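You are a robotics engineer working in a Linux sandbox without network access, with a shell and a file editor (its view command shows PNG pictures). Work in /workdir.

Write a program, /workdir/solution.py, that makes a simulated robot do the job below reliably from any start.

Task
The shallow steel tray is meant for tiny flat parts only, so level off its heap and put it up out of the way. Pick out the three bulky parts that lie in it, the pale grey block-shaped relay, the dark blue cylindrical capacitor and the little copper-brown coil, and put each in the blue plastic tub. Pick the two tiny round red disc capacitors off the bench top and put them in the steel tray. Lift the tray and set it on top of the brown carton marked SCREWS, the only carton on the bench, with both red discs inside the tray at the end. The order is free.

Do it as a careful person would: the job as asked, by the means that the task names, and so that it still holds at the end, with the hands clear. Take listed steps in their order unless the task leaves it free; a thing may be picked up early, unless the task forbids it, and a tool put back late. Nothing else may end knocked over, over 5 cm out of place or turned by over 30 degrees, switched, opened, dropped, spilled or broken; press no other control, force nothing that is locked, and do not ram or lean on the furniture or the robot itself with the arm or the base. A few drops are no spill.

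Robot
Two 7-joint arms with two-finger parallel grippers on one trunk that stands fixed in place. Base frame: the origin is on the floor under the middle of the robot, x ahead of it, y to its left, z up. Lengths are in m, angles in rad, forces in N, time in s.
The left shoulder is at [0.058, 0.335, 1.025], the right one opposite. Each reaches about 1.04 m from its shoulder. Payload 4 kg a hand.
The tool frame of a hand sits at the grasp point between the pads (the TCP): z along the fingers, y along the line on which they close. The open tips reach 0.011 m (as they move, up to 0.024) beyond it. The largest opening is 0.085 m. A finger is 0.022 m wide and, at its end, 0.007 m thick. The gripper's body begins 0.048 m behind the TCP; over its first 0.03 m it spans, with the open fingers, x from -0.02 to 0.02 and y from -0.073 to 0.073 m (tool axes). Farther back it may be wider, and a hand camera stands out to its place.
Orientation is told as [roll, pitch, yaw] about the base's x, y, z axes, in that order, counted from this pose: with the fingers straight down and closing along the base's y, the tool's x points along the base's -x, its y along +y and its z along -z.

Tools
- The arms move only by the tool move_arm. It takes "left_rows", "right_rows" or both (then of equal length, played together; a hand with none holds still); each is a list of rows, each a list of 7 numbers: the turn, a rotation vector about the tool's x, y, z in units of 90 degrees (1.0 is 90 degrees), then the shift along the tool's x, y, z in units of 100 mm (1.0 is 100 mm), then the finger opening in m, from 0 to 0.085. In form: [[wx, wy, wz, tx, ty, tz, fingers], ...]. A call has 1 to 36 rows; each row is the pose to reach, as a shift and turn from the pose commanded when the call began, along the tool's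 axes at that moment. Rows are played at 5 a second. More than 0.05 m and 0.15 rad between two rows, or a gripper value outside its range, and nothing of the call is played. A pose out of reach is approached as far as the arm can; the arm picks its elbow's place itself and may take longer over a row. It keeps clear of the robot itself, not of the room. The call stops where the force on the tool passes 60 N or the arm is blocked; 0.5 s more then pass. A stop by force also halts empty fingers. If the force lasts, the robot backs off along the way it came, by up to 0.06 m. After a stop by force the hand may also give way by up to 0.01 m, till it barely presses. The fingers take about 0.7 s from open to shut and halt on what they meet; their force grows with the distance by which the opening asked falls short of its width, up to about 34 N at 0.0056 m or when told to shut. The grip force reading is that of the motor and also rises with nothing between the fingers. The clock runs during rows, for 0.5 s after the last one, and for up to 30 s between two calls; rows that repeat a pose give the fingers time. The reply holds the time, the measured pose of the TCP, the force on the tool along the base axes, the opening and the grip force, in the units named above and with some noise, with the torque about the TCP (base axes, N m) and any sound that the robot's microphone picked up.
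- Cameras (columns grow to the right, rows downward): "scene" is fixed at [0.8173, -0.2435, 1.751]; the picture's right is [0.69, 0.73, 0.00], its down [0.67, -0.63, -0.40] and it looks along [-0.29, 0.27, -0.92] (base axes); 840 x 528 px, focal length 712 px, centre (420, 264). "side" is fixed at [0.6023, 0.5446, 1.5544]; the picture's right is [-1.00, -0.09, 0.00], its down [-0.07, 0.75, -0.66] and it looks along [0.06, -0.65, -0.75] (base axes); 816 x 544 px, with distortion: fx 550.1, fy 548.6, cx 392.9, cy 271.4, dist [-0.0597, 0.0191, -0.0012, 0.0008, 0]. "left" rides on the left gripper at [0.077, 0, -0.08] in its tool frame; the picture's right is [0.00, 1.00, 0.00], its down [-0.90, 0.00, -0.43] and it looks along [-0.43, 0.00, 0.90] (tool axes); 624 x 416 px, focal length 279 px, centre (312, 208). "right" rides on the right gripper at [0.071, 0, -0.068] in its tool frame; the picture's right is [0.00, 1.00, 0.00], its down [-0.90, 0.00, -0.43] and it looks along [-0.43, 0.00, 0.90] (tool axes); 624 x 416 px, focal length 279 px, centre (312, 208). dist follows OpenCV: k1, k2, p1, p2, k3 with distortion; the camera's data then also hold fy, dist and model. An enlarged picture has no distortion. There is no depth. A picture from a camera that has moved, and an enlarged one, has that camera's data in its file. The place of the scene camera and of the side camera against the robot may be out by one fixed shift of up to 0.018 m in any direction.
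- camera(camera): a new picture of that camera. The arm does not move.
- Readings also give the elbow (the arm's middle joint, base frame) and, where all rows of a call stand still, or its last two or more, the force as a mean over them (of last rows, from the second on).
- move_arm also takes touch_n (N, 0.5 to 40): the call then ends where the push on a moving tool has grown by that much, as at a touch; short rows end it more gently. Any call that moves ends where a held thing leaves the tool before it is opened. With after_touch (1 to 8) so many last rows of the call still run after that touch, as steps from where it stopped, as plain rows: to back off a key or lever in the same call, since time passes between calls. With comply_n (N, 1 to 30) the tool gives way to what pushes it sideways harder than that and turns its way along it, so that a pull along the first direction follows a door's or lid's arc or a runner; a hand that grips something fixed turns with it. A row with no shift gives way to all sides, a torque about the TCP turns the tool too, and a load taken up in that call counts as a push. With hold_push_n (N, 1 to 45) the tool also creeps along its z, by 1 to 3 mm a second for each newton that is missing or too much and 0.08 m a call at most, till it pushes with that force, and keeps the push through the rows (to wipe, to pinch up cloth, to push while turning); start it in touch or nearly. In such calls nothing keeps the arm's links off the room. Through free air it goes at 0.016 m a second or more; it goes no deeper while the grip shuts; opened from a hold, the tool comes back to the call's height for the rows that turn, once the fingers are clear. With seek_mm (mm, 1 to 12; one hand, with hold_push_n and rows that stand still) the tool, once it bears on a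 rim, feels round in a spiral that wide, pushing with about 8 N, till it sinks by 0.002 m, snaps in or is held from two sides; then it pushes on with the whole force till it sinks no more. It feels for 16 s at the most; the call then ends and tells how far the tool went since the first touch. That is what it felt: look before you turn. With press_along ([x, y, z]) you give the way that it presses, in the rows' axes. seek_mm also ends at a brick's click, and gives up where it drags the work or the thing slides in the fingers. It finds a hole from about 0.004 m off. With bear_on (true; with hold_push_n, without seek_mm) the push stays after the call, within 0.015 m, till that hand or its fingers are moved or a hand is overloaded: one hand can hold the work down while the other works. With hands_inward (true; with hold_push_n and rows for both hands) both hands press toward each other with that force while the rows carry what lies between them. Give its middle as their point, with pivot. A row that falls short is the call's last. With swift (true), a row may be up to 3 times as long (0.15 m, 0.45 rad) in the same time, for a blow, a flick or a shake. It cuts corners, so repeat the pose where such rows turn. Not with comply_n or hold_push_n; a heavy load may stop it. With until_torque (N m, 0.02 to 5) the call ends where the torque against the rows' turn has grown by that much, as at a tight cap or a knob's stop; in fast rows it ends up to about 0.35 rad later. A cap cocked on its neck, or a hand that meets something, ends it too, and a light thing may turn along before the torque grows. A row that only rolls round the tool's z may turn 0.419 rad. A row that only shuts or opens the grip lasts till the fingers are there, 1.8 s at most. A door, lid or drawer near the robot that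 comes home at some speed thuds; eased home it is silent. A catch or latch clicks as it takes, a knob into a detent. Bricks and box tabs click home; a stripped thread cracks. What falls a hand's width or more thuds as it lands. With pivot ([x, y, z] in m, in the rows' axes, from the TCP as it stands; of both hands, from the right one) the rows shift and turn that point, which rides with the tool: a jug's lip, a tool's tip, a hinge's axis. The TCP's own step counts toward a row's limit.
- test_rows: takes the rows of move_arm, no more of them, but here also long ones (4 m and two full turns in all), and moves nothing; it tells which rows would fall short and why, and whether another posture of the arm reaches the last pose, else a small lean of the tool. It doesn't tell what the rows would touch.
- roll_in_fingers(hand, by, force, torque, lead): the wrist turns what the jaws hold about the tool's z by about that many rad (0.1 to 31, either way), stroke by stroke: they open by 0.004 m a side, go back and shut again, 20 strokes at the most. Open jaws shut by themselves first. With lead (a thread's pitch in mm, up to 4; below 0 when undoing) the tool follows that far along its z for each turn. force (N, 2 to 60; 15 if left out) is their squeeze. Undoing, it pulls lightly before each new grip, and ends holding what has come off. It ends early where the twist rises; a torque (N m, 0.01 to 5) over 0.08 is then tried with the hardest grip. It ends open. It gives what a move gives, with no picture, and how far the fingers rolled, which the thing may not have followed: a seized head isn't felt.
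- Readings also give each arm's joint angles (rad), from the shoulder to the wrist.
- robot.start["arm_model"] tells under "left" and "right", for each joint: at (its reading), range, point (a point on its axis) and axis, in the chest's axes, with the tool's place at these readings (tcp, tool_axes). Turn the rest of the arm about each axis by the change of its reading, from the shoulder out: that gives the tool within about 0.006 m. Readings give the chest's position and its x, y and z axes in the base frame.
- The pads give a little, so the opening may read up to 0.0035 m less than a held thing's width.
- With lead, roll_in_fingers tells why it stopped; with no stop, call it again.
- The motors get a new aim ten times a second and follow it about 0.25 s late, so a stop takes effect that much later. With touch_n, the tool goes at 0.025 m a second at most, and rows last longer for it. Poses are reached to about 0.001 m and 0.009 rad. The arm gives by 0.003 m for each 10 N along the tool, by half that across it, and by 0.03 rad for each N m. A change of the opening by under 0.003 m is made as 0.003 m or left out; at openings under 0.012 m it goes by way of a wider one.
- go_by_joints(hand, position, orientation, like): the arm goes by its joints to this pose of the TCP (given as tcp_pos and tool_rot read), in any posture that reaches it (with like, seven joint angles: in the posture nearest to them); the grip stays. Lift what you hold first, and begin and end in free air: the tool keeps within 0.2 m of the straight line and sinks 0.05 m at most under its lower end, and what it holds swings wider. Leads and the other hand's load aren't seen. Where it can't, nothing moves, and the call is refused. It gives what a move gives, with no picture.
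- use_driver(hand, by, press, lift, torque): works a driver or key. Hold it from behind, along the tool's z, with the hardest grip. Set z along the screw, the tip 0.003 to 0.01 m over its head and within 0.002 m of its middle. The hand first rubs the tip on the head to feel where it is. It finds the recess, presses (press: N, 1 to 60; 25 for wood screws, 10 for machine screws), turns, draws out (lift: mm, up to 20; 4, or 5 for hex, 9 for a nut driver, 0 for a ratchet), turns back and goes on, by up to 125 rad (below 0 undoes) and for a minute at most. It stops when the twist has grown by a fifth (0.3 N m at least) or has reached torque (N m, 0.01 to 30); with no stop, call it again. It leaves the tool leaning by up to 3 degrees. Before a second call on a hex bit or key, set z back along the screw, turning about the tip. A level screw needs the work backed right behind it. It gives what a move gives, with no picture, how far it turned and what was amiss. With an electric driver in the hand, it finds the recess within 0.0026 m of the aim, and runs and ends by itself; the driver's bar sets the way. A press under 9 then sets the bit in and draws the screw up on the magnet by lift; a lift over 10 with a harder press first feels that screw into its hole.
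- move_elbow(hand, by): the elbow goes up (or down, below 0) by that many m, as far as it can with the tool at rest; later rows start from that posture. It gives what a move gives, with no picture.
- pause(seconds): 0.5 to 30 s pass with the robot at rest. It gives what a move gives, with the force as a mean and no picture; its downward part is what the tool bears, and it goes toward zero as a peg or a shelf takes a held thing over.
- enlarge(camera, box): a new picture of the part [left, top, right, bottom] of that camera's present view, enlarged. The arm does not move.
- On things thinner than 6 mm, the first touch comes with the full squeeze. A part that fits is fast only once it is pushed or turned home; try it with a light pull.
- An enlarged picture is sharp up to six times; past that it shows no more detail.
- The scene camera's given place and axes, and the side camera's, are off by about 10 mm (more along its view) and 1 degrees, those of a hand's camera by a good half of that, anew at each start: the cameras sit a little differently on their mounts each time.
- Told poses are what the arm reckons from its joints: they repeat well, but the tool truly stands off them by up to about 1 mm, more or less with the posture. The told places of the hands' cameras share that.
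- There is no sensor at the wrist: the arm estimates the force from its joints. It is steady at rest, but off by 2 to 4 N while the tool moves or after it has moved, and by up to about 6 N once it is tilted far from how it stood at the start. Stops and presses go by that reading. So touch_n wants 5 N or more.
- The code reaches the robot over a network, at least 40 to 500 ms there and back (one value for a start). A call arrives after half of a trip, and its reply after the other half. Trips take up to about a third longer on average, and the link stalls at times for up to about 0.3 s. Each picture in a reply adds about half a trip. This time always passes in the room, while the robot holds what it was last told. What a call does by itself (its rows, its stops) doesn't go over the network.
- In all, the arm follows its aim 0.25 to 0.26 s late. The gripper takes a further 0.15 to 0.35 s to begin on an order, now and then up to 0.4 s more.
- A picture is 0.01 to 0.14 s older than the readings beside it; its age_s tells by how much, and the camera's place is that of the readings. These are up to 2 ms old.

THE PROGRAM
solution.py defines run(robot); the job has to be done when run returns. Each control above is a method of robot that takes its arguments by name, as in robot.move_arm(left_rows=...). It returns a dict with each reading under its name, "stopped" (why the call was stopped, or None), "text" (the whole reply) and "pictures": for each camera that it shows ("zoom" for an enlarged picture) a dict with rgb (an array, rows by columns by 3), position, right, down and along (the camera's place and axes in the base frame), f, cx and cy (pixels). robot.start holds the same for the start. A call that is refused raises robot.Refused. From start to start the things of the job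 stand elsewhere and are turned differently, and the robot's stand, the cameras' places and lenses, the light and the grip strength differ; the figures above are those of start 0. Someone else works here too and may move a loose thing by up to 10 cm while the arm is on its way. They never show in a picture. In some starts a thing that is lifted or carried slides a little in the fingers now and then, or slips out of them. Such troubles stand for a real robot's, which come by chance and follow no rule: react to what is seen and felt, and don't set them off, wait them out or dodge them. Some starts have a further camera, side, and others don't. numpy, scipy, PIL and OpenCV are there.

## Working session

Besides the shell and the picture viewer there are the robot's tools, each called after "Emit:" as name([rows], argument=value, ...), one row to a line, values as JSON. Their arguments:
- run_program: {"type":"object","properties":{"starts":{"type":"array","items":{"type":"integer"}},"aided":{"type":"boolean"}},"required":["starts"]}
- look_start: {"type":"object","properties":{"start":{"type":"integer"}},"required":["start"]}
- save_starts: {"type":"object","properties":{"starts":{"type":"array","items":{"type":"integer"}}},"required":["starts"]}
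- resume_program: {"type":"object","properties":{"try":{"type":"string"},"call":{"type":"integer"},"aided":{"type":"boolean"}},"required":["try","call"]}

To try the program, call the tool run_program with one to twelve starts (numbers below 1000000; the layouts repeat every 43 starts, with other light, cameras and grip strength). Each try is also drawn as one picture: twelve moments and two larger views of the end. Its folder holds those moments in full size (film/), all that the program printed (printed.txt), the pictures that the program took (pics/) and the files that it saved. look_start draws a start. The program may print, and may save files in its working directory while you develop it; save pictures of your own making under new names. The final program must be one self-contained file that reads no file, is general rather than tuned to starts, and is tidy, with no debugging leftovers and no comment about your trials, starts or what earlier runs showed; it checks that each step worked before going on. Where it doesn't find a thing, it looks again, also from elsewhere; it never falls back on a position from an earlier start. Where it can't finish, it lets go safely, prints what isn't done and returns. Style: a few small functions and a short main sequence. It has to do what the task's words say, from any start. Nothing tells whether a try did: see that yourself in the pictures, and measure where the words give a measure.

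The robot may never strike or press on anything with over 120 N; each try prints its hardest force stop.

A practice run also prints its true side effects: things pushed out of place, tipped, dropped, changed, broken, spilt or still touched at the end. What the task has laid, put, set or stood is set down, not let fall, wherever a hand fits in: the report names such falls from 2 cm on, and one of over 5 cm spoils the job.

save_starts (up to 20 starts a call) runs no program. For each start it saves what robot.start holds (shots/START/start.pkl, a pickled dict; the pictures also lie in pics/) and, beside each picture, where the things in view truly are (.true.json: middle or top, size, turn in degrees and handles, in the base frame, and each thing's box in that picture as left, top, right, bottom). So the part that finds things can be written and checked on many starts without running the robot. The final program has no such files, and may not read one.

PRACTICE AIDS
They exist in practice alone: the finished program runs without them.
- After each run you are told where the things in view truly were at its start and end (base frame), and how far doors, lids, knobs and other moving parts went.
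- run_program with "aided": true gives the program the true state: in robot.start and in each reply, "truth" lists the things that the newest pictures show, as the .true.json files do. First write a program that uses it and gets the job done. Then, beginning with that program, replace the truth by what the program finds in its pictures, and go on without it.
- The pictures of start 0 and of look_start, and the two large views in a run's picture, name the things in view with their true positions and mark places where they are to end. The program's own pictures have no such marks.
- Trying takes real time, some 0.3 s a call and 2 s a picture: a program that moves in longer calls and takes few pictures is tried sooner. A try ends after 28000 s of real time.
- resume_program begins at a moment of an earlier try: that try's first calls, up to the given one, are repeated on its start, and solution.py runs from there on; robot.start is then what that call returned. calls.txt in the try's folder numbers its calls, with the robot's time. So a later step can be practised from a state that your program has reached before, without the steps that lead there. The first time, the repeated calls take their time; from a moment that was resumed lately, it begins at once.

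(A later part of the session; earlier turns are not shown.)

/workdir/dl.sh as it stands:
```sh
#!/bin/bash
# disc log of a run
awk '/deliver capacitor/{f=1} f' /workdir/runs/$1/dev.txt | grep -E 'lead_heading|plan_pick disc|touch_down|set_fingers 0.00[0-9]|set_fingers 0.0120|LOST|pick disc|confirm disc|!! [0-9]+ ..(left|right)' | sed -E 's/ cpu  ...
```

Emit:
run_program(starts=[3,47,63,26,27,74,66,59], aided=true)

```text
start 3: the program ran to its end; ended at 477 s after 256 calls; force stops 0; side effects: none; picture: runs/025_start3/film.png
truly, at the start (base frame, m): relay middle [0.72, -0.01, 0.775], turned 180.0 degrees; blue parts tub middle [0.708, -0.122, 0.78], turned -176.0 degrees; capacitor middle [0.642, -0.006, 0.771], turned -90.0 degrees; choke coil middle [0.684, -0.012, 0.77], turned 180.0 degrees; disc capacitor middle [0.67, 0.409, 0.763], turned -139.0 degrees; parts tray middle [0.68, -0.01, 0.77], turned 175.0 degrees; disc capacitor middle [0.714, 0.32, 0.762], turned -70.0 degrees; spares box middle [0.701, -0.262, 0.805], turned -87.0 degrees; far socket switch middle [0.523, 0.345, 0.798], turned to -10.0 degrees (shut -10.0, open 10.0); black plug adapter middle [0.514, 0.401, 0.812], turned -120.0 degrees; middle socket switch middle [0.546, 0.383, 0.798], turned to -10.0 degrees (shut -10.0, open 10.0); heat sink middle [0.574, 0.284, 0.775], turned -130.0 degrees; orange iron plug middle [0.54, 0.434, 0.808], turned -120.0 degrees; extension board middle [0.529, 0.392, 0.778], turned -120.0 degrees; near socket switch middle [0.567, 0.419, 0.798], turned to -10.0 degrees (shut -10.0, open 10.0); soldering iron middle [0.571, 0.349, 0.773], turned -123.0 degrees
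truly, at the end (base frame, m): relay middle [0.732, -0.112, 0.775], turned -105.0 degrees; blue parts tub middle [0.708, -0.121, 0.78], turned -176.0 degrees; capacitor middle [0.704, -0.128, 0.771], turned -114.0 degrees; choke coil middle [0.678, -0.125, 0.77], turned 144.0 degrees; disc capacitor middle [0.67, -0.264, 0.856], turned 174.0 degrees; parts tray middle [0.704, -0.262, 0.86], turned -177.0 degrees; disc capacitor middle [0.705, -0.263, 0.856], turned -28.0 degrees; spares box middle [0.701, -0.262, 0.805], turned -87.0 degrees; black plug adapter middle [0.514, 0.401, 0.812], turned -120.0 degrees; orange iron plug middle [0.54, 0.434, 0.808], turned -120.0 degrees; middle socket switch middle [0.546, 0.383, 0.798], turned to -10.0 degrees (shut -10.0, open 10.0); far socket switch middle [0.523, 0.345, 0.798], turned to -10.0 degrees (shut -10.0, open 10.0); near socket switch middle [0.567, 0.419, 0.798], turned to -10.0 degrees (shut -10.0, open 10.0); extension board middle [0.529, 0.392, 0.778], turned -120.0 degrees; soldering iron middle [0.571, 0.349, 0.773], turned -123.0 degrees; silver capacitor middle [0.629, 0.388, 0.767], turned -150.0 degrees
truly, parts that move: far socket switch turns from -10 (shut) to 10 (open) degrees: -10 at the start, -10 to -10 on the way, -10 at the end; middle socket switch turns from -10 (shut) to 10 (open) degrees: -10 at the start, -10 to -10 on the way, -10 at the end; near socket switch turns from -10 (shut) to 10 (open) degrees: -10 at the start, -10 to -10 on the way, -10 at the end; sprung battery contact slides from 0 (shut) to 4 (open) mm: -0 at the start, -0 to -0 on the way, -0 at the end; black test button slides from 0 (shut) to 1 (open) mm: -0 at the start, -0 to -0 on the way, -0 at the end;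 tester switch turns from -10 (shut) to 10 (open) degrees: -10 at the start, -10 to -10 on the way, -10 at the end; red slider slides from 0 (shut) to 12 (open) mm: -0 at the start, -0 to -0 on the way, -0 at the end
All done.

start 47: the program ran to its end; ended at 652 s after 414 calls; force stops 0; side effects: none; picture: runs/025_start47/film.png
truly, at the start (base frame, m): relay middle [0.72, -0.06, 0.775], turned 180.0 degrees; blue parts tub middle [0.595, -0.291, 0.78], turned 4.0 degrees; capacitor middle [0.642, -0.056, 0.771], turned -90.0 degrees; choke coil middle [0.684, -0.062, 0.77], turned 180.0 degrees; disc capacitor middle [0.827, 0.256, 0.762], turned -12.0 degrees; parts tray middle [0.68, -0.06, 0.77], turned 175.0 degrees; disc capacitor middle [0.673, 0.357, 0.762], turned -100.0 degrees; spares box middle [0.819, -0.279, 0.805], turned -126.0 degrees; far socket switch middle [0.523, 0.295, 0.798], turned to -10.0 degrees (shut -10.0, open 10.0); black plug adapter middle [0.514, 0.351, 0.812], turned -120.0 degrees; middle socket switch middle [0.545, 0.333, 0.798], turned to -10.0 degrees (shut -10.0, open 10.0); heat sink middle [0.574, 0.234, 0.775], turned -130.0 degrees; iron rest middle [0.565, 0.07, 0.782], turned -92.0 degrees; orange iron plug middle [0.54, 0.384, 0.808], turned -120.0 degrees; extension board middle [0.529, 0.342, 0.778], turned -120.0 degrees; near socket switch middle [0.567, 0.369, 0.798], turned to -10.0 degrees (shut -10.0, open 10.0)
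truly, at the end (base frame, m): relay middle [0.619, -0.283, 0.775], turned -107.0 degrees; blue parts tub middle [0.595, -0.291, 0.78], turned 4.0 degrees; capacitor middle [0.584, -0.297, 0.771], turned -116.0 degrees; choke coil middle [0.562, -0.294, 0.77], turned -176.0 degrees; disc capacitor middle [0.83, -0.284, 0.856], turned -25.0 degrees; parts tray middle [0.822, -0.28, 0.86], turned -175.0 degrees; disc capacitor middle [0.795, -0.281, 0.856], turned 63.0 degrees; spares box middle [0.819, -0.279, 0.805], turned -126.0 degrees; black plug adapter middle [0.514, 0.351, 0.812], turned -120.0 degrees; orange iron plug middle [0.54, 0.384, 0.808], turned -120.0 degrees; near socket switch middle [0.567, 0.369, 0.798], turned to -10.0 degrees (shut -10.0, open 10.0); middle socket switch middle [0.545, 0.333, 0.798], turned to -10.0 degrees (shut -10.0, open 10.0); extension board middle [0.529, 0.342, 0.778], turned -120.0 degrees; far socket switch middle [0.523, 0.295, 0.798], turned to -10.0 degrees (shut -10.0, open 10.0); soldering iron middle [0.571, 0.299, 0.773], turned -123.0 degrees; insulated spade terminal middle [0.629, 0.361, 0.763], turned -110.0 degrees
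truly, parts that move: far socket switch turns from -10 (shut) to 10 (open) degrees: -10 at the start, -10 to -10 on the way, -10 at the end; middle socket switch turns from -10 (shut) to 10 (open) degrees: -10 at the start, -10 to -10 on the way, -10 at the end; near socket switch turns from -10 (shut) to 10 (open) degrees: -10 at the start, -10 to -10 on the way, -10 at the end; sprung battery contact slides from 0 (shut) to 4 (open) mm: -0 at the start, -0 to -0 on the way, -0 at the end; black test button slides from 0 (shut) to 1 (open) mm: -0 at the start, -0 to -0 on the way, -0 at the end; tester switch turns from -10 (shut) to 10 (open) degrees: -10 at the start, -10 to -10 on the way, -10 at the end; mains switch turns from -10 (shut) to 10 (open) degrees: 10 at the start, 10 to 10 on the way, 10 at the end; red slider slides from 0 (shut) to 12 (open) mm: -0 at the start, -0 to -0 on the way, -0 at the end
All done.

start 63: the program ran to its end; ended at 508 s after 312 calls; force stops 0; side effects: none; picture: runs/025_start63/film.png
truly, at the start (base frame, m): relay middle [0.77, 0.04, 0.775], turned 180.0 degrees; blue parts tub middle [0.65, -0.075, 0.78], turned 180.0 degrees; capacitor middle [0.692, 0.044, 0.771], turned -90.0 degrees; choke coil middle [0.734, 0.038, 0.77], turned 180.0 degrees; disc capacitor middle [0.78, 0.278, 0.764], turned 91.0 degrees; parts tray middle [0.73, 0.04, 0.77], turned 175.0 degrees; disc capacitor middle [0.88, 0.379, 0.762], turned -11.0 degrees; spares box middle [0.623, -0.238, 0.805], turned -173.0 degrees; far socket switch middle [0.573, 0.395, 0.798], turned to -10.0 degrees (shut -10.0, open 10.0); black plug adapter middle [0.564, 0.451, 0.812], turned -120.0 degrees; middle socket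 switch middle [0.596, 0.433, 0.798], turned to -10.0 degrees (shut -10.0, open 10.0); heat sink middle [0.624, 0.334, 0.775], turned -130.0 degrees; orange iron plug middle [0.59, 0.484, 0.808], turned -120.0 degrees; iron rest middle [0.615, 0.17, 0.782], turned -92.0 degrees; extension board middle [0.579, 0.442, 0.778], turned -120.0 degrees; near socket switch middle [0.617, 0.469, 0.798], turned to -10.0 degrees (shut -10.0, open 10.0)
truly, at the end (base frame, m): relay middle [0.675, -0.069, 0.775], turned -110.0 degrees; blue parts tub middle [0.651, -0.075, 0.78], turned 180.0 degrees; capacitor middle [0.644, -0.076, 0.771], turned 162.0 degrees; choke coil middle [0.615, -0.08, 0.77], turned 178.0 degrees; disc capacitor middle [0.627, -0.238, 0.856], turned -13.0 degrees; parts tray middle [0.624, -0.239, 0.86], turned -173.0 degrees; disc capacitor middle [0.591, -0.24, 0.856], turned 161.0 degrees; spares box middle [0.623, -0.238, 0.805], turned -173.0 degrees; black plug adapter middle [0.564, 0.451, 0.812], turned -120.0 degrees; orange iron plug middle [0.59, 0.484, 0.808], turned -120.0 degrees; far socket switch middle [0.573, 0.395, 0.798], turned to -10.0 degrees (shut -10.0, open 10.0); middle socket switch middle [0.596, 0.433, 0.798], turned to -10.0 degrees (shut -10.0, open 10.0); extension board middle [0.579, 0.442, 0.778], turned -120.0 degrees; near socket switch middle [0.617, 0.469, 0.798], turned to -10.0 degrees (shut -10.0, open 10.0); soldering iron middle [0.621, 0.399, 0.773], turned -123.0 degrees; heat sink middle [0.624, 0.334, 0.775], turned -130.0 degrees
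truly, parts that move: far socket switch turns from -10 (shut) to 10 (open) degrees: -10 at the start, -10 to -10 on the way, -10 at the end; middle socket switch turns from -10 (shut) to 10 (open) degrees: -10 at the start, -10 to -10 on the way, -10 at the end; near socket switch turns from -10 (shut) to 10 (open) degrees: -10 at the start, -10 to -10 on the way, -10 at the end; sprung battery contact slides from 0 (shut) to 4 (open) mm: -0 at the start, -0 to -0 on the way, -0 at the end; black test button slides from 0 (shut) to 1 (open) mm: -0 at the start, -0 to -0 on the way, -0 at the end; mains switch turns from -10 (shut) to 10 (open) degrees: 10 at the start, 10 to 10 on the way, 10 at the end; tester switch turns from -10 (shut) to 10 (open) degrees: -10 at the start, -10 to -10 on the way, -10 at the end; red slider slides from 0 (shut) to 12 (open) mm: -0 at the start, -0 to -0 on the way, -0 at the end
All done.

start 26: the program ran to its end; ended at 437 s after 253 calls; force stops 0; side effects: none; picture: runs/025_start26/film.png
truly, at the start (base frame, m): relay middle [0.77, -0.01, 0.775], turned 180.0 degrees; blue parts tub middle [0.605, -0.19, 0.78], turned -62.0 degrees; capacitor middle [0.692, -0.006, 0.771], turned -90.0 degrees; choke coil middle [0.734, -0.012, 0.77], turned 180.0 degrees; disc capacitor middle [0.844, 0.323, 0.762], turned 143.0 degrees; parts tray middle [0.73, -0.01, 0.77], turned 175.0 degrees; disc capacitor middle [0.76, 0.226, 0.763], turned -144.0 degrees; spares box middle [0.863, -0.276, 0.805], turned -159.0 degrees; iron rest middle [0.615, 0.12, 0.782], turned -92.0 degrees; far socket switch middle [0.573, 0.345, 0.798], turned to -10.0 degrees (shut -10.0, open 10.0); heat sink middle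 [0.624, 0.284, 0.775], turned -130.0 degrees; black plug adapter middle [0.564, 0.401, 0.812], turned -120.0 degrees; middle socket switch middle [0.596, 0.383, 0.798], turned to -10.0 degrees (shut -10.0, open 10.0); extension board middle [0.579, 0.392, 0.778], turned -120.0 degrees; AV line tester middle [0.73, 0.15, 0.777], turned -176.0 degrees; orange iron plug middle [0.59, 0.434, 0.808], turned -120.0 degrees
truly, at the end (base frame, m): relay middle [0.626, -0.206, 0.775], turned -162.0 degrees; blue parts tub middle [0.607, -0.189, 0.78], turned -63.0 degrees; capacitor middle [0.6, -0.182, 0.771], turned 128.0 degrees; choke coil middle [0.584, -0.148, 0.77], turned -62.0 degrees; disc capacitor middle [0.831, -0.276, 0.856], turned 160.0 degrees; parts tray middle [0.866, -0.276, 0.86], turned -180.0 degrees; disc capacitor middle [0.861, -0.276, 0.856], turned 177.0 degrees; spares box middle [0.863, -0.276, 0.805], turned -159.0 degrees; black plug adapter middle [0.564, 0.401, 0.812], turned -120.0 degrees; orange iron plug middle [0.59, 0.434, 0.808], turned -120.0 degrees; far socket switch middle [0.573, 0.345, 0.798], turned to -10.0 degrees (shut -10.0, open 10.0); middle socket switch middle [0.596, 0.383, 0.798], turned to -10.0 degrees (shut -10.0, open 10.0); extension board middle [0.579, 0.392, 0.778], turned -120.0 degrees; near socket switch middle [0.617, 0.419, 0.798], turned to -10.0 degrees (shut -10.0, open 10.0); soldering iron middle [0.621, 0.349, 0.773], turned -123.0 degrees; silver capacitor middle [0.679, 0.388, 0.767], turned -150.0 degrees
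truly, parts that move: far socket switch turns from -10 (shut) to 10 (open) degrees: -10 at the start, -10 to -10 on the way, -10 at the end; middle socket switch turns from -10 (shut) to 10 (open) degrees: -10 at the start, -10 to -10 on the way, -10 at the end; near socket switch turns from -10 (shut) to 10 (open) degrees: -10 at the start, -10 to -10 on the way, -10 at the end; sprung battery contact slides from 0 (shut) to 4 (open) mm: -0 at the start, -0 to -0 on the way, -0 at the end; tester switch turns from -10 (shut) to 10 (open) degrees: -10 at the start, -10 to -10 on the way, -10 at the end; black test button slides from 0 (shut) to 1 (open) mm: -0 at the start, -0 to -0 on the way, -0 at the end; mains switch turns from -10 (shut) to 10 (open) degrees: 10 at the start, 10 to 10 on the way, 10 at the end; red slider slides from 0 (shut) to 12 (open) mm: -0 at the start, -0 to -0 on the way, -0 at the end
All done.

start 27: the program ran to its end; ended at 454 s after 282 calls; force stops 0; side effects: none; picture: runs/025_start27/film.png
truly, at the start (base frame, m): relay middle [0.72, -0.06, 0.775], turned 180.0 degrees; blue parts tub middle [0.6, -0.175, 0.78], turned 180.0 degrees; capacitor middle [0.642, -0.056, 0.771], turned -90.0 degrees; choke coil middle [0.684, -0.062, 0.77], turned 180.0 degrees; disc capacitor middle [0.784, 0.368, 0.762], turned 91.0 degrees; parts tray middle [0.68, -0.06, 0.77], turned 175.0 degrees; disc capacitor middle [0.684, 0.181, 0.763], turned -20.0 degrees; spares box middle [0.63, -0.339, 0.805], turned -57.0 degrees; far socket switch middle [0.523, 0.295, 0.798], turned to -10.0 degrees (shut -10.0, open 10.0); black plug adapter middle [0.514, 0.351, 0.812], turned -120.0 degrees; middle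 socket switch middle [0.545, 0.333, 0.798], turned to -10.0 degrees (shut -10.0, open 10.0); heat sink middle [0.574, 0.234, 0.775], turned -130.0 degrees; orange iron plug middle [0.54, 0.384, 0.808], turned -120.0 degrees; iron rest middle [0.565, 0.07, 0.782], turned -92.0 degrees; extension board middle [0.529, 0.342, 0.778], turned -120.0 degrees; near socket switch middle [0.567, 0.369, 0.798], turned to -10.0 degrees (shut -10.0, open 10.0)
truly, at the end (base frame, m): relay middle [0.627, -0.161, 0.775], turned -89.0 degrees; blue parts tub middle [0.601, -0.175, 0.78], turned 180.0 degrees; capacitor middle [0.597, -0.178, 0.771], turned 179.0 degrees; choke coil middle [0.566, -0.175, 0.77], turned -163.0 degrees; disc capacitor middle [0.603, -0.342, 0.856], turned -28.0 degrees; parts tray middle [0.629, -0.341, 0.86], turned -177.0 degrees; disc capacitor middle [0.631, -0.343, 0.856], turned -24.0 degrees; spares box middle [0.63, -0.339, 0.805], turned -57.0 degrees; black plug adapter middle [0.514, 0.351, 0.812], turned -120.0 degrees; orange iron plug middle [0.54, 0.384, 0.808], turned -120.0 degrees; near socket switch middle [0.567, 0.369, 0.798], turned to -10.0 degrees (shut -10.0, open 10.0); middle socket switch middle [0.545, 0.333, 0.798], turned to -10.0 degrees (shut -10.0, open 10.0); extension board middle [0.529, 0.342, 0.778], turned -120.0 degrees; far socket switch middle [0.523, 0.295, 0.798], turned to -10.0 degrees (shut -10.0, open 10.0); soldering iron middle [0.571, 0.299, 0.773], turned -123.0 degrees; insulated spade terminal middle [0.629, 0.361, 0.763], turned -110.0 degrees
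truly, parts that move: far socket switch turns from -10 (shut) to 10 (open) degrees: -10 at the start, -10 to -10 on the way, -10 at the end; middle socket switch turns from -10 (shut) to 10 (open) degrees: -10 at the start, -10 to -10 on the way, -10 at the end; near socket switch turns from -10 (shut) to 10 (open) degrees: -10 at the start, -10 to -10 on the way, -10 at the end; sprung battery contact slides from 0 (shut) to 4 (open) mm: -0 at the start, -0 to -0 on the way, -0 at the end; black test button slides from 0 (shut) to 1 (open) mm: -0 at the start, -0 to -0 on the way, -0 at the end; tester switch turns from -10 (shut) to 10 (open) degrees: -10 at the start, -10 to -10 on the way, -10 at the end; mains switch turns from -10 (shut) to 10 (open) degrees: 10 at the start, 10 to 10 on the way, 10 at the end; red slider slides from 0 (shut) to 12 (open) mm: -0 at the start, -0 to -0 on the way, -0 at the end
All done.

start 74: the program ran to its end; ended at 434 s after 239 calls; force stops 0; side effects: none; picture: runs/025_start74/film.png
truly, at the start (base frame, m): relay middle [0.72, -0.06, 0.775], turned 180.0 degrees; blue parts tub middle [0.571, -0.175, 0.78], turned -2.0 degrees; capacitor middle [0.642, -0.056, 0.771], turned -90.0 degrees; choke coil middle [0.684, -0.062, 0.77], turned 180.0 degrees; disc capacitor middle [0.763, 0.197, 0.762], turned -167.0 degrees; parts tray middle [0.68, -0.06, 0.77], turned 175.0 degrees; disc capacitor middle [0.7, 0.18, 0.763], turned -43.0 degrees; spares box middle [0.62, -0.32, 0.805], turned 180.0 degrees; far socket switch middle [0.523, 0.295, 0.798], turned to -10.0 degrees (shut -10.0, open 10.0); black plug adapter middle [0.514, 0.351, 0.812], turned -120.0 degrees; heat sink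 middle [0.574, 0.234, 0.775], turned -130.0 degrees; middle socket switch middle [0.545, 0.333, 0.798], turned to -10.0 degrees (shut -10.0, open 10.0); iron rest middle [0.565, 0.07, 0.782], turned -92.0 degrees; orange iron plug middle [0.54, 0.384, 0.808], turned -120.0 degrees; screw middle [0.623, 0.265, 0.762], turned 130.0 degrees; extension board middle [0.529, 0.342, 0.778], turned -120.0 degrees
truly, at the end (base frame, m): relay middle [0.548, -0.167, 0.775], turned -92.0 degrees; blue parts tub middle [0.572, -0.175, 0.78], turned -2.0 degrees; capacitor middle [0.587, -0.188, 0.771], turned 122.0 degrees; choke coil middle [0.608, -0.182, 0.77], turned 129.0 degrees; disc capacitor middle [0.649, -0.319, 0.856], turned 147.0 degrees; parts tray middle [0.622, -0.32, 0.86], turned -179.0 degrees; disc capacitor middle [0.622, -0.321, 0.856], turned -36.0 degrees; spares box middle [0.62, -0.32, 0.805], turned 180.0 degrees; black plug adapter middle [0.514, 0.351, 0.812], turned -120.0 degrees; orange iron plug middle [0.54, 0.384, 0.808], turned -120.0 degrees; near socket switch middle [0.567, 0.369, 0.798], turned to -10.0 degrees (shut -10.0, open 10.0); middle socket switch middle [0.545, 0.333, 0.798], turned to -10.0 degrees (shut -10.0, open 10.0); extension board middle [0.529, 0.342, 0.778], turned -120.0 degrees; far socket switch middle [0.523, 0.295, 0.798], turned to -10.0 degrees (shut -10.0, open 10.0); soldering iron middle [0.571, 0.299, 0.773], turned -123.0 degrees; insulated spade terminal middle [0.629, 0.361, 0.763], turned -110.0 degrees
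truly, parts that move: far socket switch turns from -10 (shut) to 10 (open) degrees: -10 at the start, -10 to -10 on the way, -10 at the end; middle socket switch turns from -10 (shut) to 10 (open) degrees: -10 at the start, -10 to -10 on the way, -10 at the end; near socket switch turns from -10 (shut) to 10 (open) degrees: -10 at the start, -10 to -10 on the way, -10 at the end; sprung battery contact slides from 0 (shut) to 4 (open) mm: -0 at the start, -0 to -0 on the way, -0 at the end; black test button slides from 0 (shut) to 1 (open) mm: -0 at the start, -0 to -0 on the way, -0 at the end; tester switch turns from -10 (shut) to 10 (open) degrees: -10 at the start, -10 to -10 on the way, -10 at the end; mains switch turns from -10 (shut) to 10 (open) degrees: 10 at the start, 10 to 10 on the way, 10 at the end; red slider slides from 0 (shut) to 12 (open) mm: -0 at the start, -0 to -0 on the way, -0 at the end
All done.

start 66: the program ran to its end; ended at 416 s after 251 calls; force stops 0; side effects: none; picture: runs/025_start66/film.png
truly, at the start (base frame, m): relay middle [0.77, 0.04, 0.775], turned 180.0 degrees; blue parts tub middle [0.65, -0.075, 0.78], turned 180.0 degrees; capacitor middle [0.692, 0.044, 0.771], turned -90.0 degrees; choke coil middle [0.734, 0.038, 0.77], turned 180.0 degrees; disc capacitor middle [0.865, 0.327, 0.762], turned 103.0 degrees; parts tray middle [0.73, 0.04, 0.77], turned 175.0 degrees; disc capacitor middle [0.829, 0.186, 0.762], turned 74.0 degrees; spares box middle [0.694, -0.239, 0.805], turned -177.0 degrees; iron rest middle [0.615, 0.17, 0.782], turned -92.0 degrees; far socket switch middle [0.573, 0.395, 0.798], turned to -10.0 degrees (shut -10.0, open 10.0); heat sink middle [0.624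, 0.334, 0.775], turned -130.0 degrees; black plug adapter middle [0.564, 0.451, 0.812], turned -120.0 degrees; middle socket switch middle [0.596, 0.433, 0.798], turned to -10.0 degrees (shut -10.0, open 10.0); extension board middle [0.579, 0.442, 0.778], turned -120.0 degrees; AV line tester middle [0.73, 0.2, 0.777], turned -176.0 degrees; orange iron plug middle [0.59, 0.484, 0.808], turned -120.0 degrees
truly, at the end (base frame, m): relay middle [0.676, -0.07, 0.775], turned -113.0 degrees; blue parts tub middle [0.647, -0.074, 0.78], turned 180.0 degrees; capacitor middle [0.64, -0.075, 0.771], turned 164.0 degrees; choke coil middle [0.608, -0.072, 0.77], turned 179.0 degrees; disc capacitor middle [0.726, -0.228, 0.856], turned 170.0 degrees; parts tray middle [0.7, -0.238, 0.86], turned -168.0 degrees; disc capacitor middle [0.698, -0.237, 0.856], turned 175.0 degrees; spares box middle [0.694, -0.239, 0.805], turned -177.0 degrees; black plug adapter middle [0.564, 0.451, 0.812], turned -120.0 degrees; orange iron plug middle [0.59, 0.484, 0.808], turned -120.0 degrees; far socket switch middle [0.573, 0.395, 0.798], turned to -10.0 degrees (shut -10.0, open 10.0); middle socket switch middle [0.596, 0.433, 0.798], turned to -10.0 degrees (shut -10.0, open 10.0); extension board middle [0.579, 0.442, 0.778], turned -120.0 degrees; near socket switch middle [0.617, 0.469, 0.798], turned to -10.0 degrees (shut -10.0, open 10.0); soldering iron middle [0.621, 0.399, 0.773], turned -123.0 degrees; heat sink middle [0.624, 0.334, 0.775], turned -130.0 degrees
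truly, parts that move: far socket switch turns from -10 (shut) to 10 (open) degrees: -10 at the start, -10 to -10 on the way, -10 at the end; middle socket switch turns from -10 (shut) to 10 (open) degrees: -10 at the start, -10 to -10 on the way, -10 at the end; near socket switch turns from -10 (shut) to 10 (open) degrees: -10 at the start, -10 to -10 on the way, -10 at the end; sprung battery contact slides from 0 (shut) to 4 (open) mm: -0 at the start, -0 to -0 on the way, -0 at the end; black test button slides from 0 (shut) to 1 (open) mm: -0 at the start, -0 to -0 on the way, -0 at the end; mains switch turns from -10 (shut) to 10 (open) degrees: 10 at the start, 10 to 10 on the way, 10 at the end; tester switch turns from -10 (shut) to 10 (open) degrees: -10 at the start, -10 to -10 on the way, -10 at the end; red slider slides from 0 (shut) to 12 (open) mm: -0 at the start, -0 to -0 on the way, -0 at the end
All done.

start 59: the program ran to its end; ended at 1725 s after 559 calls; force stops 0; side effects: none; picture: runs/025_start59/film.png
truly, at the start (base frame, m): relay middle [0.72, -0.01, 0.775], turned 180.0 degrees; blue parts tub middle [0.6, -0.125, 0.78], turned 180.0 degrees; capacitor middle [0.642, -0.006, 0.771], turned -90.0 degrees; choke coil middle [0.684, -0.012, 0.77], turned 180.0 degrees; disc capacitor middle [0.816, 0.335, 0.762], turned -90.0 degrees; parts tray middle [0.68, -0.01, 0.77], turned 175.0 degrees; disc capacitor middle [0.798, 0.404, 0.762], turned 100.0 degrees; spares box middle [0.6, -0.286, 0.805], turned 174.0 degrees; black plug adapter middle [0.514, 0.401, 0.812], turned -120.0 degrees; far socket switch middle [0.523, 0.345, 0.798], turned to -10.0 degrees (shut -10.0, open 10.0); middle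 socket switch middle [0.546, 0.383, 0.798], turned to -10.0 degrees (shut -10.0, open 10.0); orange iron plug middle [0.54, 0.434, 0.808], turned -120.0 degrees; near socket switch middle [0.567, 0.419, 0.798], turned to -10.0 degrees (shut -10.0, open 10.0); extension board middle [0.529, 0.392, 0.778], turned -120.0 degrees; heat sink middle [0.574, 0.284, 0.775], turned -130.0 degrees; soldering iron middle [0.571, 0.349, 0.773], turned -123.0 degrees
truly, at the end (base frame, m): relay middle [0.625, -0.119, 0.775], turned -110.0 degrees; blue parts tub middle [0.601, -0.125, 0.78], turned 180.0 degrees; capacitor middle [0.587, -0.115, 0.771], turned -60.0 degrees; choke coil middle [0.572, -0.125, 0.77], turned -99.0 degrees; disc capacitor middle [0.816, 0.34, 0.762], turned -93.0 degrees; parts tray middle [0.601, -0.286, 0.86], turned -177.0 degrees; disc capacitor middle [0.739, 0.197, 0.762], turned -170.0 degrees; spares box middle [0.6, -0.286, 0.805], turned 174.0 degrees; black plug adapter middle [0.514, 0.401, 0.812], turned -120.0 degrees; orange iron plug middle [0.54, 0.434, 0.808], turned -120.0 degrees; middle socket switch middle [0.546, 0.383, 0.798], turned to -10.0 degrees (shut -10.0, open 10.0); far socket switch middle [0.523, 0.345, 0.798], turned to -10.0 degrees (shut -10.0, open 10.0); near socket switch middle [0.567, 0.419, 0.798], turned to -10.0 degrees (shut -10.0, open 10.0); extension board middle [0.529, 0.392, 0.778], turned -120.0 degrees; soldering iron middle [0.571, 0.349, 0.773], turned -123.0 degrees; silver capacitor middle [0.629, 0.388, 0.767], turned -150.0 degrees
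truly, parts that move: far socket switch turns from -10 (shut) to 10 (open) degrees: -10 at the start, -10 to -10 on the way, -10 at the end; middle socket switch turns from -10 (shut) to 10 (open) degrees: -10 at the start, -10 to -10 on the way, -10 at the end; near socket switch turns from -10 (shut) to 10 (open) degrees: -10 at the start, -10 to -10 on the way, -10 at the end; sprung battery contact slides from 0 (shut) to 4 (open) mm: -0 at the start, -0 to -0 on the way, -0 at the end; black test button slides from 0 (shut) to 1 (open) mm: -0 at the start, -0 to -0 on the way, -0 at the end; tester switch turns from -10 (shut) to 10 (open) degrees: -10 at the start, -10 to -10 on the way, -10 at the end; mains switch turns from -10 (shut) to 10 (open) degrees: 10 at the start, 10 to 10 on the way, 10 at the end; red slider slides from 0 (shut) to 12 (open) mm: -0 at the start, -0 to -0 on the way, -0 at the end
Not done: both discs in the tray
```

```bash
cd /workdir; for s in 3 47 63 26 27 74 66; do echo "== $s $(tail -1 runs/025_start$s/dev.txt)"; ./dl.sh 025_start$s | cut -c1-170; done; echo; tail -1 runs/025_start59/dev.txt; grep -n "JJ\|BYJ" runs/025_start*/dev.txt | head -20 | cut -c1-220
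```

```text
== 3 real 383 pics 90 j1 0.691 0.724 MB 815

140 1.32 @(0.712 0.323 294) err(-0.1 -0.8 4) | 0.15 (0.712 0.323 0.787) h-61 l30 w.090+.065 s.03 | [-0.8  0.8] | T -. F-1.1 | .055 -> .084 f7 | HELD .084 | T . F-0.6 
194 1.19 @(0.673 0.411 224) err(0.2 -1.1 3) | 3.40 (0.667 0.408 0.787) h9 l32 w.090+.110 s.03 | [-1.   0.5] | T -0.5 F-0.6 | .055 -> .093 f24 | HELD .093 | T -0.2 F-0.1 |
== 47 real 621 pics 139 j1 0.806 1.03 MB 840

140 1.33 @(0.674 0.361 264) err(0.1 0.3 4) | 4.60 (0.674 0.361 0.785) h-96 l30 w.090+.065 s.03 | [-0.8 -0.5] | T 2.1 F1.8 | .055 -> .032 f2 | FAILED 
158 1.33 @(0.674 0.361 262) err(1.0 0.6 3) | 4.60 (0.673 0.356 0.785) h82 l30 w.090+.065 s.03 | [-0.2 -0.8] | T 1.5 F-1.0 | .055 -> .038 f38 | FAILED 
176 1.33 @(0.669 0.362 264) err(0.8 . 1) | 2.96 (0.668 0.358 0.785) h-1 l-20 w.165+.075 s.04 | MOVED | FAILED 
188 1.33 @(0.669 0.362 264) err(0.8 0.3 1) | 3.76 (0.668 0.358 0.785) h-1 l-20 w.165+.075 s.04 | MOVED | FAILED 
200 1.33 @(0.669 0.362 264) err(0.8 . 1) | 4.08 (0.668 0.366 0.785) h99 l-35 w.090+.110 s.01 | [ 0.5 -1.8] | T 0.9 F0.7 | .055 -> .080 f11 | LOST .048 | FAILED 
219 1.32 @(0.667 0.363 272) err(0.9 -0.2 4) | 3.46 (0.667 0.357 0.785) h-88 l-35 w.090+.065 s.01 | [-1.   1.2] | T 0.9 F-1.7 | .055 -> .093 f14 | HELD .093 | LOST .048 
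249 1.35 @(0.824 0.257 348) err(0.7 -0.1 0) | 0.10 (0.824 0.257 0.785) h-12 l30 w.090+.065 s.03 | [-0.8  1. ] | T 0.8 F-0.2 | .055 -> .093 f31 | HELD .093 | T -0.3 F2.4 
333 1.32 @(0.699 0.310 66) err(0.6 0.7 -1) | 1.98 (0.702 0.314 0.785) h101 l30 w.090+.110 s.07 | [-0.5 -1. ] | T 1.1 F-2.1 | .055 -> .070 f7 | LOST .048 | FAILED 
352 1.31 @(0.701 0.309 98) err(0.6 0.7 -1) | 0.40 (0.701 0.313 0.785) h-77 l-30 w.090+.065 s.07 | [-2.5  2.8] | T 1.0 F0.2 | .055 -> .077 f5 | HELD .077 | T . F-0.2 | T 0
== 63 real 509 pics 107 j1 0.557 0.892 MB 831

141 1.39 @(0.779 0.276 88) err(-0.8 1.5 -3) | 0.90 (0.782 0.279 0.788) h-2 l18 w.165+.075 s.04 | [ 1.  -1.2] | T -1.9 F1.1 | .120 -> .115 f0 | FAILED 
159 1.28 @(0.778 0.279 100) err(-0.8 1.2 -2) | 1.09 (0.776 0.283 0.788) h80 l30 w.090+.110 s.07 | [ 0.5 -0.5] | T -1.5 F2.1 | .055 -> .078 f7 | HELD .078 | T . F2.4 
190 1.31 @(0.875 0.381 350) err(-0.8 0.7 1) | 0.87 (0.884 0.379 0.788) h-15 l22 w.090+.065 s.085 | [ 0.8 -1. ] | T -1.8 F4.8 | .055 -> .059 f0 | FAILED 
250 1.33 @(0.818 0.382 108) err(-0.8 1.3 -1) | 1.78 (0.812 0.395 0.788) h-62 l38 w.090+.065 s.07 | [ 0.2 -0.2] | T -1.9 F1.8 | .055 -> .078 f8 | HELD .078 | T -1.9 F3.8 |
== 26 real 364 pics 82 j1 0.553 0.998 MB 779

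142 1.36 @(0.762 0.228 218) err(-1.2 -0.6 2) | 1.74 (0.757 0.227 0.786) h8 l32 w.090+.110 s.01 | [1.  0.5] | T 0.5 F1.1 | .055 -> .095 f8 | HELD .095 | T -1.0 F2.8 
172 1.28 @(0.846 0.320 144) err(-0.9 -0.6 1) | 0.19 (0.840 0.325 0.786) h-36 l30 w.090+.065 s.05 | [0.8 0.8] | T 0.3 F2.5 | .055 -> .077 f4 | HELD .073 | T 0.6 F0.9 | T -
== 27 real 382 pics 90 j1 0.654 0.845 MB 812

141 1.31 @(0.681 0.182 342) err(0.8 0.1 2) | 1.50 (0.679 0.182 0.786) h7 l30 w.090+.110 s.01 | [-0.5  0.3] | T -0.3 F0.6 | .055 -> .055 f0 | FAILED 
159 1.36 @(0.682 0.179 8) err(1.2 1.1 -4) | 2.04 (0.693 0.181 0.786) h3 l17 w.090+.065 s.085 | [-0.2  0. ] | T -0.2 F0.4 | .055 -> .079 f6 | HELD .079 | T -0.9 F0.9 
189 1.35 @(0.784 0.365 90) err(0.4 1.0 -1) | 0.22 (0.784 0.365 0.786) h80 l30 w.090+.065 s.03 | [-0.5  0. ] | T -0.3 F0.6 | .055 -> .041 f10 | FAILED 
207 1.36 @(0.780 0.363 76) err(-. 0.1 0) | 0.20 (0.780 0.363 0.786) h-104 l-30 w.090+.065 s.03 | MOVED | FAILED 
219 1.36 @(0.780 0.363 76) err(-. 0.1 0) | 0.62 (0.780 0.364 0.786) h66 l30 w.090+.065 s.03 | [-0.5 -0.2] | T -0.1 F0.7 | .055 -> .067 f4 | HELD .067 | T -0.3 F-0.3 | T -
== 74 real 438 pics 81 j1 0.749 1.157 MB 799

141 1.30 @(0.698 0.182 318) err(0.7 -0.2 1) | 1.54 (0.690 0.185 0.784) h-22 l45 w.090+.110 s.01 | [-0.2  0. ] | T 0.6 F3.5 | .055 -> .092 f13 | HELD .092 | T 0.9 F4.0 
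177 1.31 @(0.767 0.198 194) err(0.4 0.1 1) | 0.53 (0.756 0.195 0.786) h19 l35 w.090+.065 s.07 | [-0.8 -0.5] | T 0.6 F2.1 | .055 -> .075 f5 | HELD .075 | T -. F2.1 | T 0.9
== 66 real 344 pics 82 j1 0.656 0.965 MB 802

141 1.32 @(0.828 0.182 74) err(0.6 -0.2 0) | 1.23 (0.827 0.181 0.786) h49 l30 w.090+.110 s.01 | [ 0.2 -1.5] | T 1.7 F-1.0 | .055 -> .000 f4 | FAILED 
159 1.31 @(0.833 0.187 72) err(0.2 -0.4 -1) | 1.94 (0.832 0.195 0.786) h-73 l38 w.090+.110 s.03 | [ 0. -1.] | T 0.5 F0.7 | .055 -> .076 f32 | HELD .076 | T 1.7 F0.6 
189 1.34 @(0.867 0.323 102) err(0.9 -0.1 -1) | 1.00 (0.862 0.332 0.785) h-58 l40 w.090+.110 s.03 | [-0.2 -0.8] | T 0.6 F2.1 | .055 -> .069 f26 | HELD .069 | T 1.1 F1.3 | 

real 1210 pics 132 j1 3.067 1.065 MB 784
runs/025_start59/dev.txt:1:      JJ 1 left [2.389, -0.86, 1.482, 1.491, 0.864, 1.691, 2.327] [0.5076, 0.3064, 1.0369] [0.0, 0.0, -0.002]
runs/025_start59/dev.txt:2:      !! BYJ 2 time_s: 2.1
runs/025_start59/dev.txt:10:      JJ 3 left [1.946, -0.271, 2.082, 1.644, 0.241, 1.368, 0.105] [0.4197, 0.4498, 1.0602] [0.0, -0.001, 3.14]
runs/025_start59/dev.txt:91:      JJ 125 left [2.868, -0.913, 1.904, 1.21, 0.951, 1.405, 1.271] [0.6471, 0.1659, 0.9788] [-0.164, -0.061, 1.056]
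runs/025_start59/dev.txt:92:      JJ 127 left [2.897, -0.867, 1.871, 1.07, 0.922, 1.539, 1.335] [0.647, 0.1665, 1.0366] [-0.164, -0.061, 1.056]
runs/025_start59/dev.txt:93:      !! BYJ 128 time_s: 228.1
runs/025_start59/dev.txt:101:      JJ 129 left [3.058, -1.028, 1.97, 1.107, 1.054, 1.281, 0.391] [0.6884, 0.0732, 0.9321] [-0.218, 0.148, 1.822]
runs/025_start59/dev.txt:102:      JJ 131 left [3.058, -1.107, 1.623, 0.988, 1.297, 1.559, 0.38] [0.6881, 0.0733, 0.9902] [-0.218, 0.15, 1.822]
runs/025_start59/dev.txt:104:      !! BYJ 132 time_s: 240.9
runs/025_start59/dev.txt:112:      JJ 133 left [3.058, -0.853, 2.105, 1.105, 0.885, 1.126, -0.442] [0.7091, 0.0617, 1.0139] [0.002, 0.433, 2.744]
runs/025_start59/dev.txt:113:      JJ 135 left [3.056, -0.855, 2.04, 1.052, 0.915, 1.199, -0.433] [0.7086, 0.0617, 1.0372] [0.002, 0.435, 2.742]
runs/025_start59/dev.txt:114:      !! BYJ 136 time_s: 257.5
runs/025_start59/dev.txt:122:      JJ 137 left [2.674, -0.665, 2.274, 1.344, 0.681, 0.955, -0.414] [0.7069, 0.3008, 1.0143] [-0.005, 0.433, 3.084]
runs/025_start59/dev.txt:123:      JJ 139 left [2.679, -0.646, 2.274, 1.293, 0.644, 1.009, -0.379] [0.707, 0.3012, 1.0371] [-0.005, 0.433, 3.084]
runs/025_start59/dev.txt:124:      !! BYJ 140 time_s: 274.7
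runs/025_start59/dev.txt:132:      JJ 141 left [2.541, -0.688, 2.032, 1.449, 0.674, 1.258, 0.503] [0.5909, 0.3003, 0.992] [-0.11, 0.082, 2.091]
runs/025_start59/dev.txt:133:      JJ 142 left [2.78, -0.672, 2.492, 1.384, 0.468, 0.965, -1.171] [0.6663, 0.2947, 0.9518] [0.216, 0.146, -2.302]
runs/025_start59/dev.txt:134:      JJ 144 left [2.765, -0.618, 2.419, 1.208, 0.438, 1.196, -1.129] [0.6657, 0.2949, 1.0369] [0.216, 0.148, -2.302]
runs/025_start59/dev.txt:135:      !! BYJ 145 time_s: 296.6
runs/025_start59/dev.txt:143:      JJ 146 left [2.663, -0.688, 2.175, 1.292, 0.578, 1.346, 0.176] [0.6078, 0.2918, 1.0063] [-0.038, 0.085, 2.513]
```

```bash
cd /workdir && ./dl.sh 025_start59 | cut -c1-200 | head -20; awk '/deliver capacitor/{f=1} f' runs/025_start59/dev.txt | sed -n 1,60p | cut -c1-190
```

```text
      !! 131 ['left hand out of reach, approached as far as the arm can: row 2 (row 2: joint 1 at its end (1 is at the should'] 
160 1.32 @(0.799 0.400 100) err(0.6 -0.3 0) | 0.94 (0.803 0.404 0.786) h5 l12 w.165+.075 s.04 | [0.  0.5] | T -0.9 F1.4 | .120 -> .167 f8 | HELD .167 | LOST .122       !! 177 ['left hand out of reach,
198 1.32 @(0.816 0.338 274) err(0.1 -0.9 4) | 1.52 (0.814 0.323 0.786) h69 l42 w.090+.110 s.07       !! 203 ['left hand out of reach, approached as far as the arm can: row 11 (row 11: joint 1 at its e
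218 1.35 @(0.816 0.338 272) err(0.4 -0.9 2) | 1.54 (0.815 0.326 0.786) h-113 l-35 w.090+.110 s.07       !! 222 ['left hand out of reach, approached as far as the arm can: row 10 (row 10: joint 1 at it
237 1.35 @(0.816 0.338 272) err(0.4 -1.2 2) | 2.05 (0.816 0.334 0.787) h-3 l25 w.165+.045 s.04 | [-0.2  0.8] | T -0.6 F1.6 | .120 -> .163 f9 | LOST .11 | FAILED 
264 1.34 @(0.815 0.361 240) err(-0.4 -0.6 1) | 0.20 (0.813 0.357 0.787) h60 l30 w.090+.065 s.01 | MOVED | FAILED       !! 272 ['left hand out of reach, approached as far as the arm can: row 4 (row 4: 
285 1.34 @(0.815 0.361 242) err(-0.4 -0.4 3) | 0.29 (0.813 0.358 0.787) h-118 l-30 w.090+.065 s.01 | [-1. -2.] | T -0.6 F1.1 | .055 -> .084 f7 | LOST .046 | FAILED       !! 299 ['left hand out of reac
312 1.34 @(0.815 0.361 244) err(-0.5 -0.7 2) | 0.83 (0.814 0.357 0.787) h69 l30 w.090+.065 s.01       !! 317 ['left hand out of reach, approached as far as the arm can: row 15 (row 15: joint 1 at its 
332 1.34 @(0.816 0.361 244) err(-0.3 -0.5 2) | 1.00 (0.814 0.357 0.787) h-111 l-30 w.090+.065 s.01       !! 336 ['left hand out of reach, approached as far as the arm can: row 11 (row 11: joint 1 at i
351 1.33 @(0.815 0.361 244) err(-0.5 -0.7 2) | 1.46 (0.812 0.352 0.786) h74 l38 w.090+.065 s.03       !! 356 ['left hand out of reach, approached as far as the arm can: row 12 (row 12: joint 1 at its 
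371 1.33 @(0.816 0.361 242) err(-0.3 -0.7 0) | 1.59 (0.817 0.363 0.787) h-123 l-15 w.090+.040 s.01 | [-1.2 -0.2] | T -0.4 F0.9 | .055 -> .091 f8 | HELD .091       !! 383 ['left hand out of reach, appr
446 1.36 @(0.743 0.196 188) err(0.1 -1.3 -2) | 11.38 (0.740 0.196 0.786) h8 l7 w.090+.040 s.085 | [0.2 0.8] | T 33.4 F. | FAILED       !! 457 ['left hand out of reach, approached as far as the arm can
470 1.36 @(0.743 0.196 188) err(0.1 -1.3 -2) | 12.89 (0.738 0.200 0.786) h103 l10 w.165+.045 s.04       !! 475 ['left hand out of reach, approached as far as the arm can: row 14 (row 14: joint 1 at it
494 1.35 @(0.743 0.196 190) err(0.1 -1.3 0) | 12.12 (0.742 0.196 0.784) h10 l-0 w.090+.040 s.01       !! 498 ['left hand out of reach, approached as far as the arm can: row 27 (row 27: joint 1 at its 
513 1.36 @(0.743 0.196 188) err(0.1 -1.3 -2) | 12.72 (0.739 0.196 0.786) h8 l12 w.090+.040 s.085 | [0.5 0.5] | T 33.4 F1.2 | FAILED | T 0.8 F0.4 | .000 -> .027 f16 | T 2.6 F0.2 
[123 213s] deliver capacitor True ======== cpu 2.7
      JJ 125 left [2.868, -0.913, 1.904, 1.21, 0.951, 1.405, 1.271] [0.6471, 0.1659, 0.9788] [-0.164, -0.061, 1.056]
      JJ 127 left [2.897, -0.867, 1.871, 1.07, 0.922, 1.539, 1.335] [0.647, 0.1665, 1.0366] [-0.164, -0.061, 1.056]
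      !! BYJ 128 time_s: 228.1
left_tcp_pos: [0.5076, 0.3061, 1.037]
left_tool_rot: [-0.003, 0.0, -0.001]
left_force: [1.3, -1.1, 0.8]
left_torque: [0.29, 0.1, 0.05]
left_grip_width: 0.0851
left_grip_force: 0.0
left_j
      JJ 129 left [3.058, -1.028, 1.97, 1.107, 1.054, 1.281, 0.391] [0.6884, 0.0732, 0.9321] [-0.218, 0.148, 1.822]
      JJ 131 left [3.058, -1.107, 1.623, 0.988, 1.297, 1.559, 0.38] [0.6881, 0.0733, 0.9902] [-0.218, 0.15, 1.822]
      !! 131 ['left hand out of reach, approached as far as the arm can: row 2 (row 2: joint 1 at its end (1 is at the should']
      !! BYJ 132 time_s: 240.9
left_tcp_pos: [0.5081, 0.3069, 1.0367]
left_tool_rot: [-0.003, -0.002, 0.0]
left_force: [1.4, -1.4, 0.3]
left_torque: [0.19, 0.16, -0.07]
left_grip_width: 0.0851
left_grip_force: 0.1
lef
      JJ 133 left [3.058, -0.853, 2.105, 1.105, 0.885, 1.126, -0.442] [0.7091, 0.0617, 1.0139] [0.002, 0.433, 2.744]
      JJ 135 left [3.056, -0.855, 2.04, 1.052, 0.915, 1.199, -0.433] [0.7086, 0.0617, 1.0372] [0.002, 0.435, 2.742]
      !! BYJ 136 time_s: 257.5
left_tcp_pos: [0.5079, 0.3066, 1.0372]
left_tool_rot: [-0.002, -0.002, -0.003]
left_force: [1.3, -0.7, 0.3]
left_torque: [0.22, 0.06, 0.12]
left_grip_width: 0.0851
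left_grip_force: 0.0
l
      JJ 137 left [2.674, -0.665, 2.274, 1.344, 0.681, 0.955, -0.414] [0.7069, 0.3008, 1.0143] [-0.005, 0.433, 3.084]
      JJ 139 left [2.679, -0.646, 2.274, 1.293, 0.644, 1.009, -0.379] [0.707, 0.3012, 1.0371] [-0.005, 0.433, 3.084]
      !! BYJ 140 time_s: 274.7
left_tcp_pos: [0.5079, 0.3061, 1.0369]
left_tool_rot: [-0.002, -0.002, 0.003]
left_force: [1.4, -2.9, 0.1]
left_torque: [0.47, 0.16, -0.05]
left_grip_width: 0.0851
left_grip_force: 0.1
l
      JJ 141 left [2.541, -0.688, 2.032, 1.449, 0.674, 1.258, 0.503] [0.5909, 0.3003, 0.992] [-0.11, 0.082, 2.091]
      JJ 142 left [2.78, -0.672, 2.492, 1.384, 0.468, 0.965, -1.171] [0.6663, 0.2947, 0.9518] [0.216, 0.146, -2.302]
      JJ 144 left [2.765, -0.618, 2.419, 1.208, 0.438, 1.196, -1.129] [0.6657, 0.2949, 1.0369] [0.216, 0.148, -2.302]
      !! BYJ 145 time_s: 296.6
left_tcp_pos: [0.5079, 0.3063, 1.0368]
left_tool_rot: [0.0, 0.0, -0.004]
left_force: [1.7, -1.9, -0.2]
left_torque: [0.33, 0.09, -0.05]
left_grip_width: 0.0851
left_grip_force: 0.1
left_
      JJ 146 left [2.663, -0.688, 2.175, 1.292, 0.578, 1.346, 0.176] [0.6078, 0.2918, 1.0063] [-0.038, 0.085, 2.513]
      JJ 147 left [2.882, -0.792, 2.463, 1.045, 0.489, 1.274, -1.955] [0.697, 0.2756, 0.9809] [0.166, -0.044, -1.515]
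[148 307s] survey  cpu 0.2
[148 307s] fit_mount ([-3.6, -2.3, -7.0, 2.7, 2.3, 5.5], 1944, 0.7605) cpu 1.6
    v42+6 r0.42    disc 0.92 @(0.799 0.399 0.760 -180) err(0.1 -1.3 80)
      JJ 149 left [2.901, -0.771, 2.431, 0.899, 0.489, 1.433, -1.927] [0.6966, 0.2752, 1.037] [0.166, -0.044, -1.515]
      !! BYJ 150 time_s: 323.7
```

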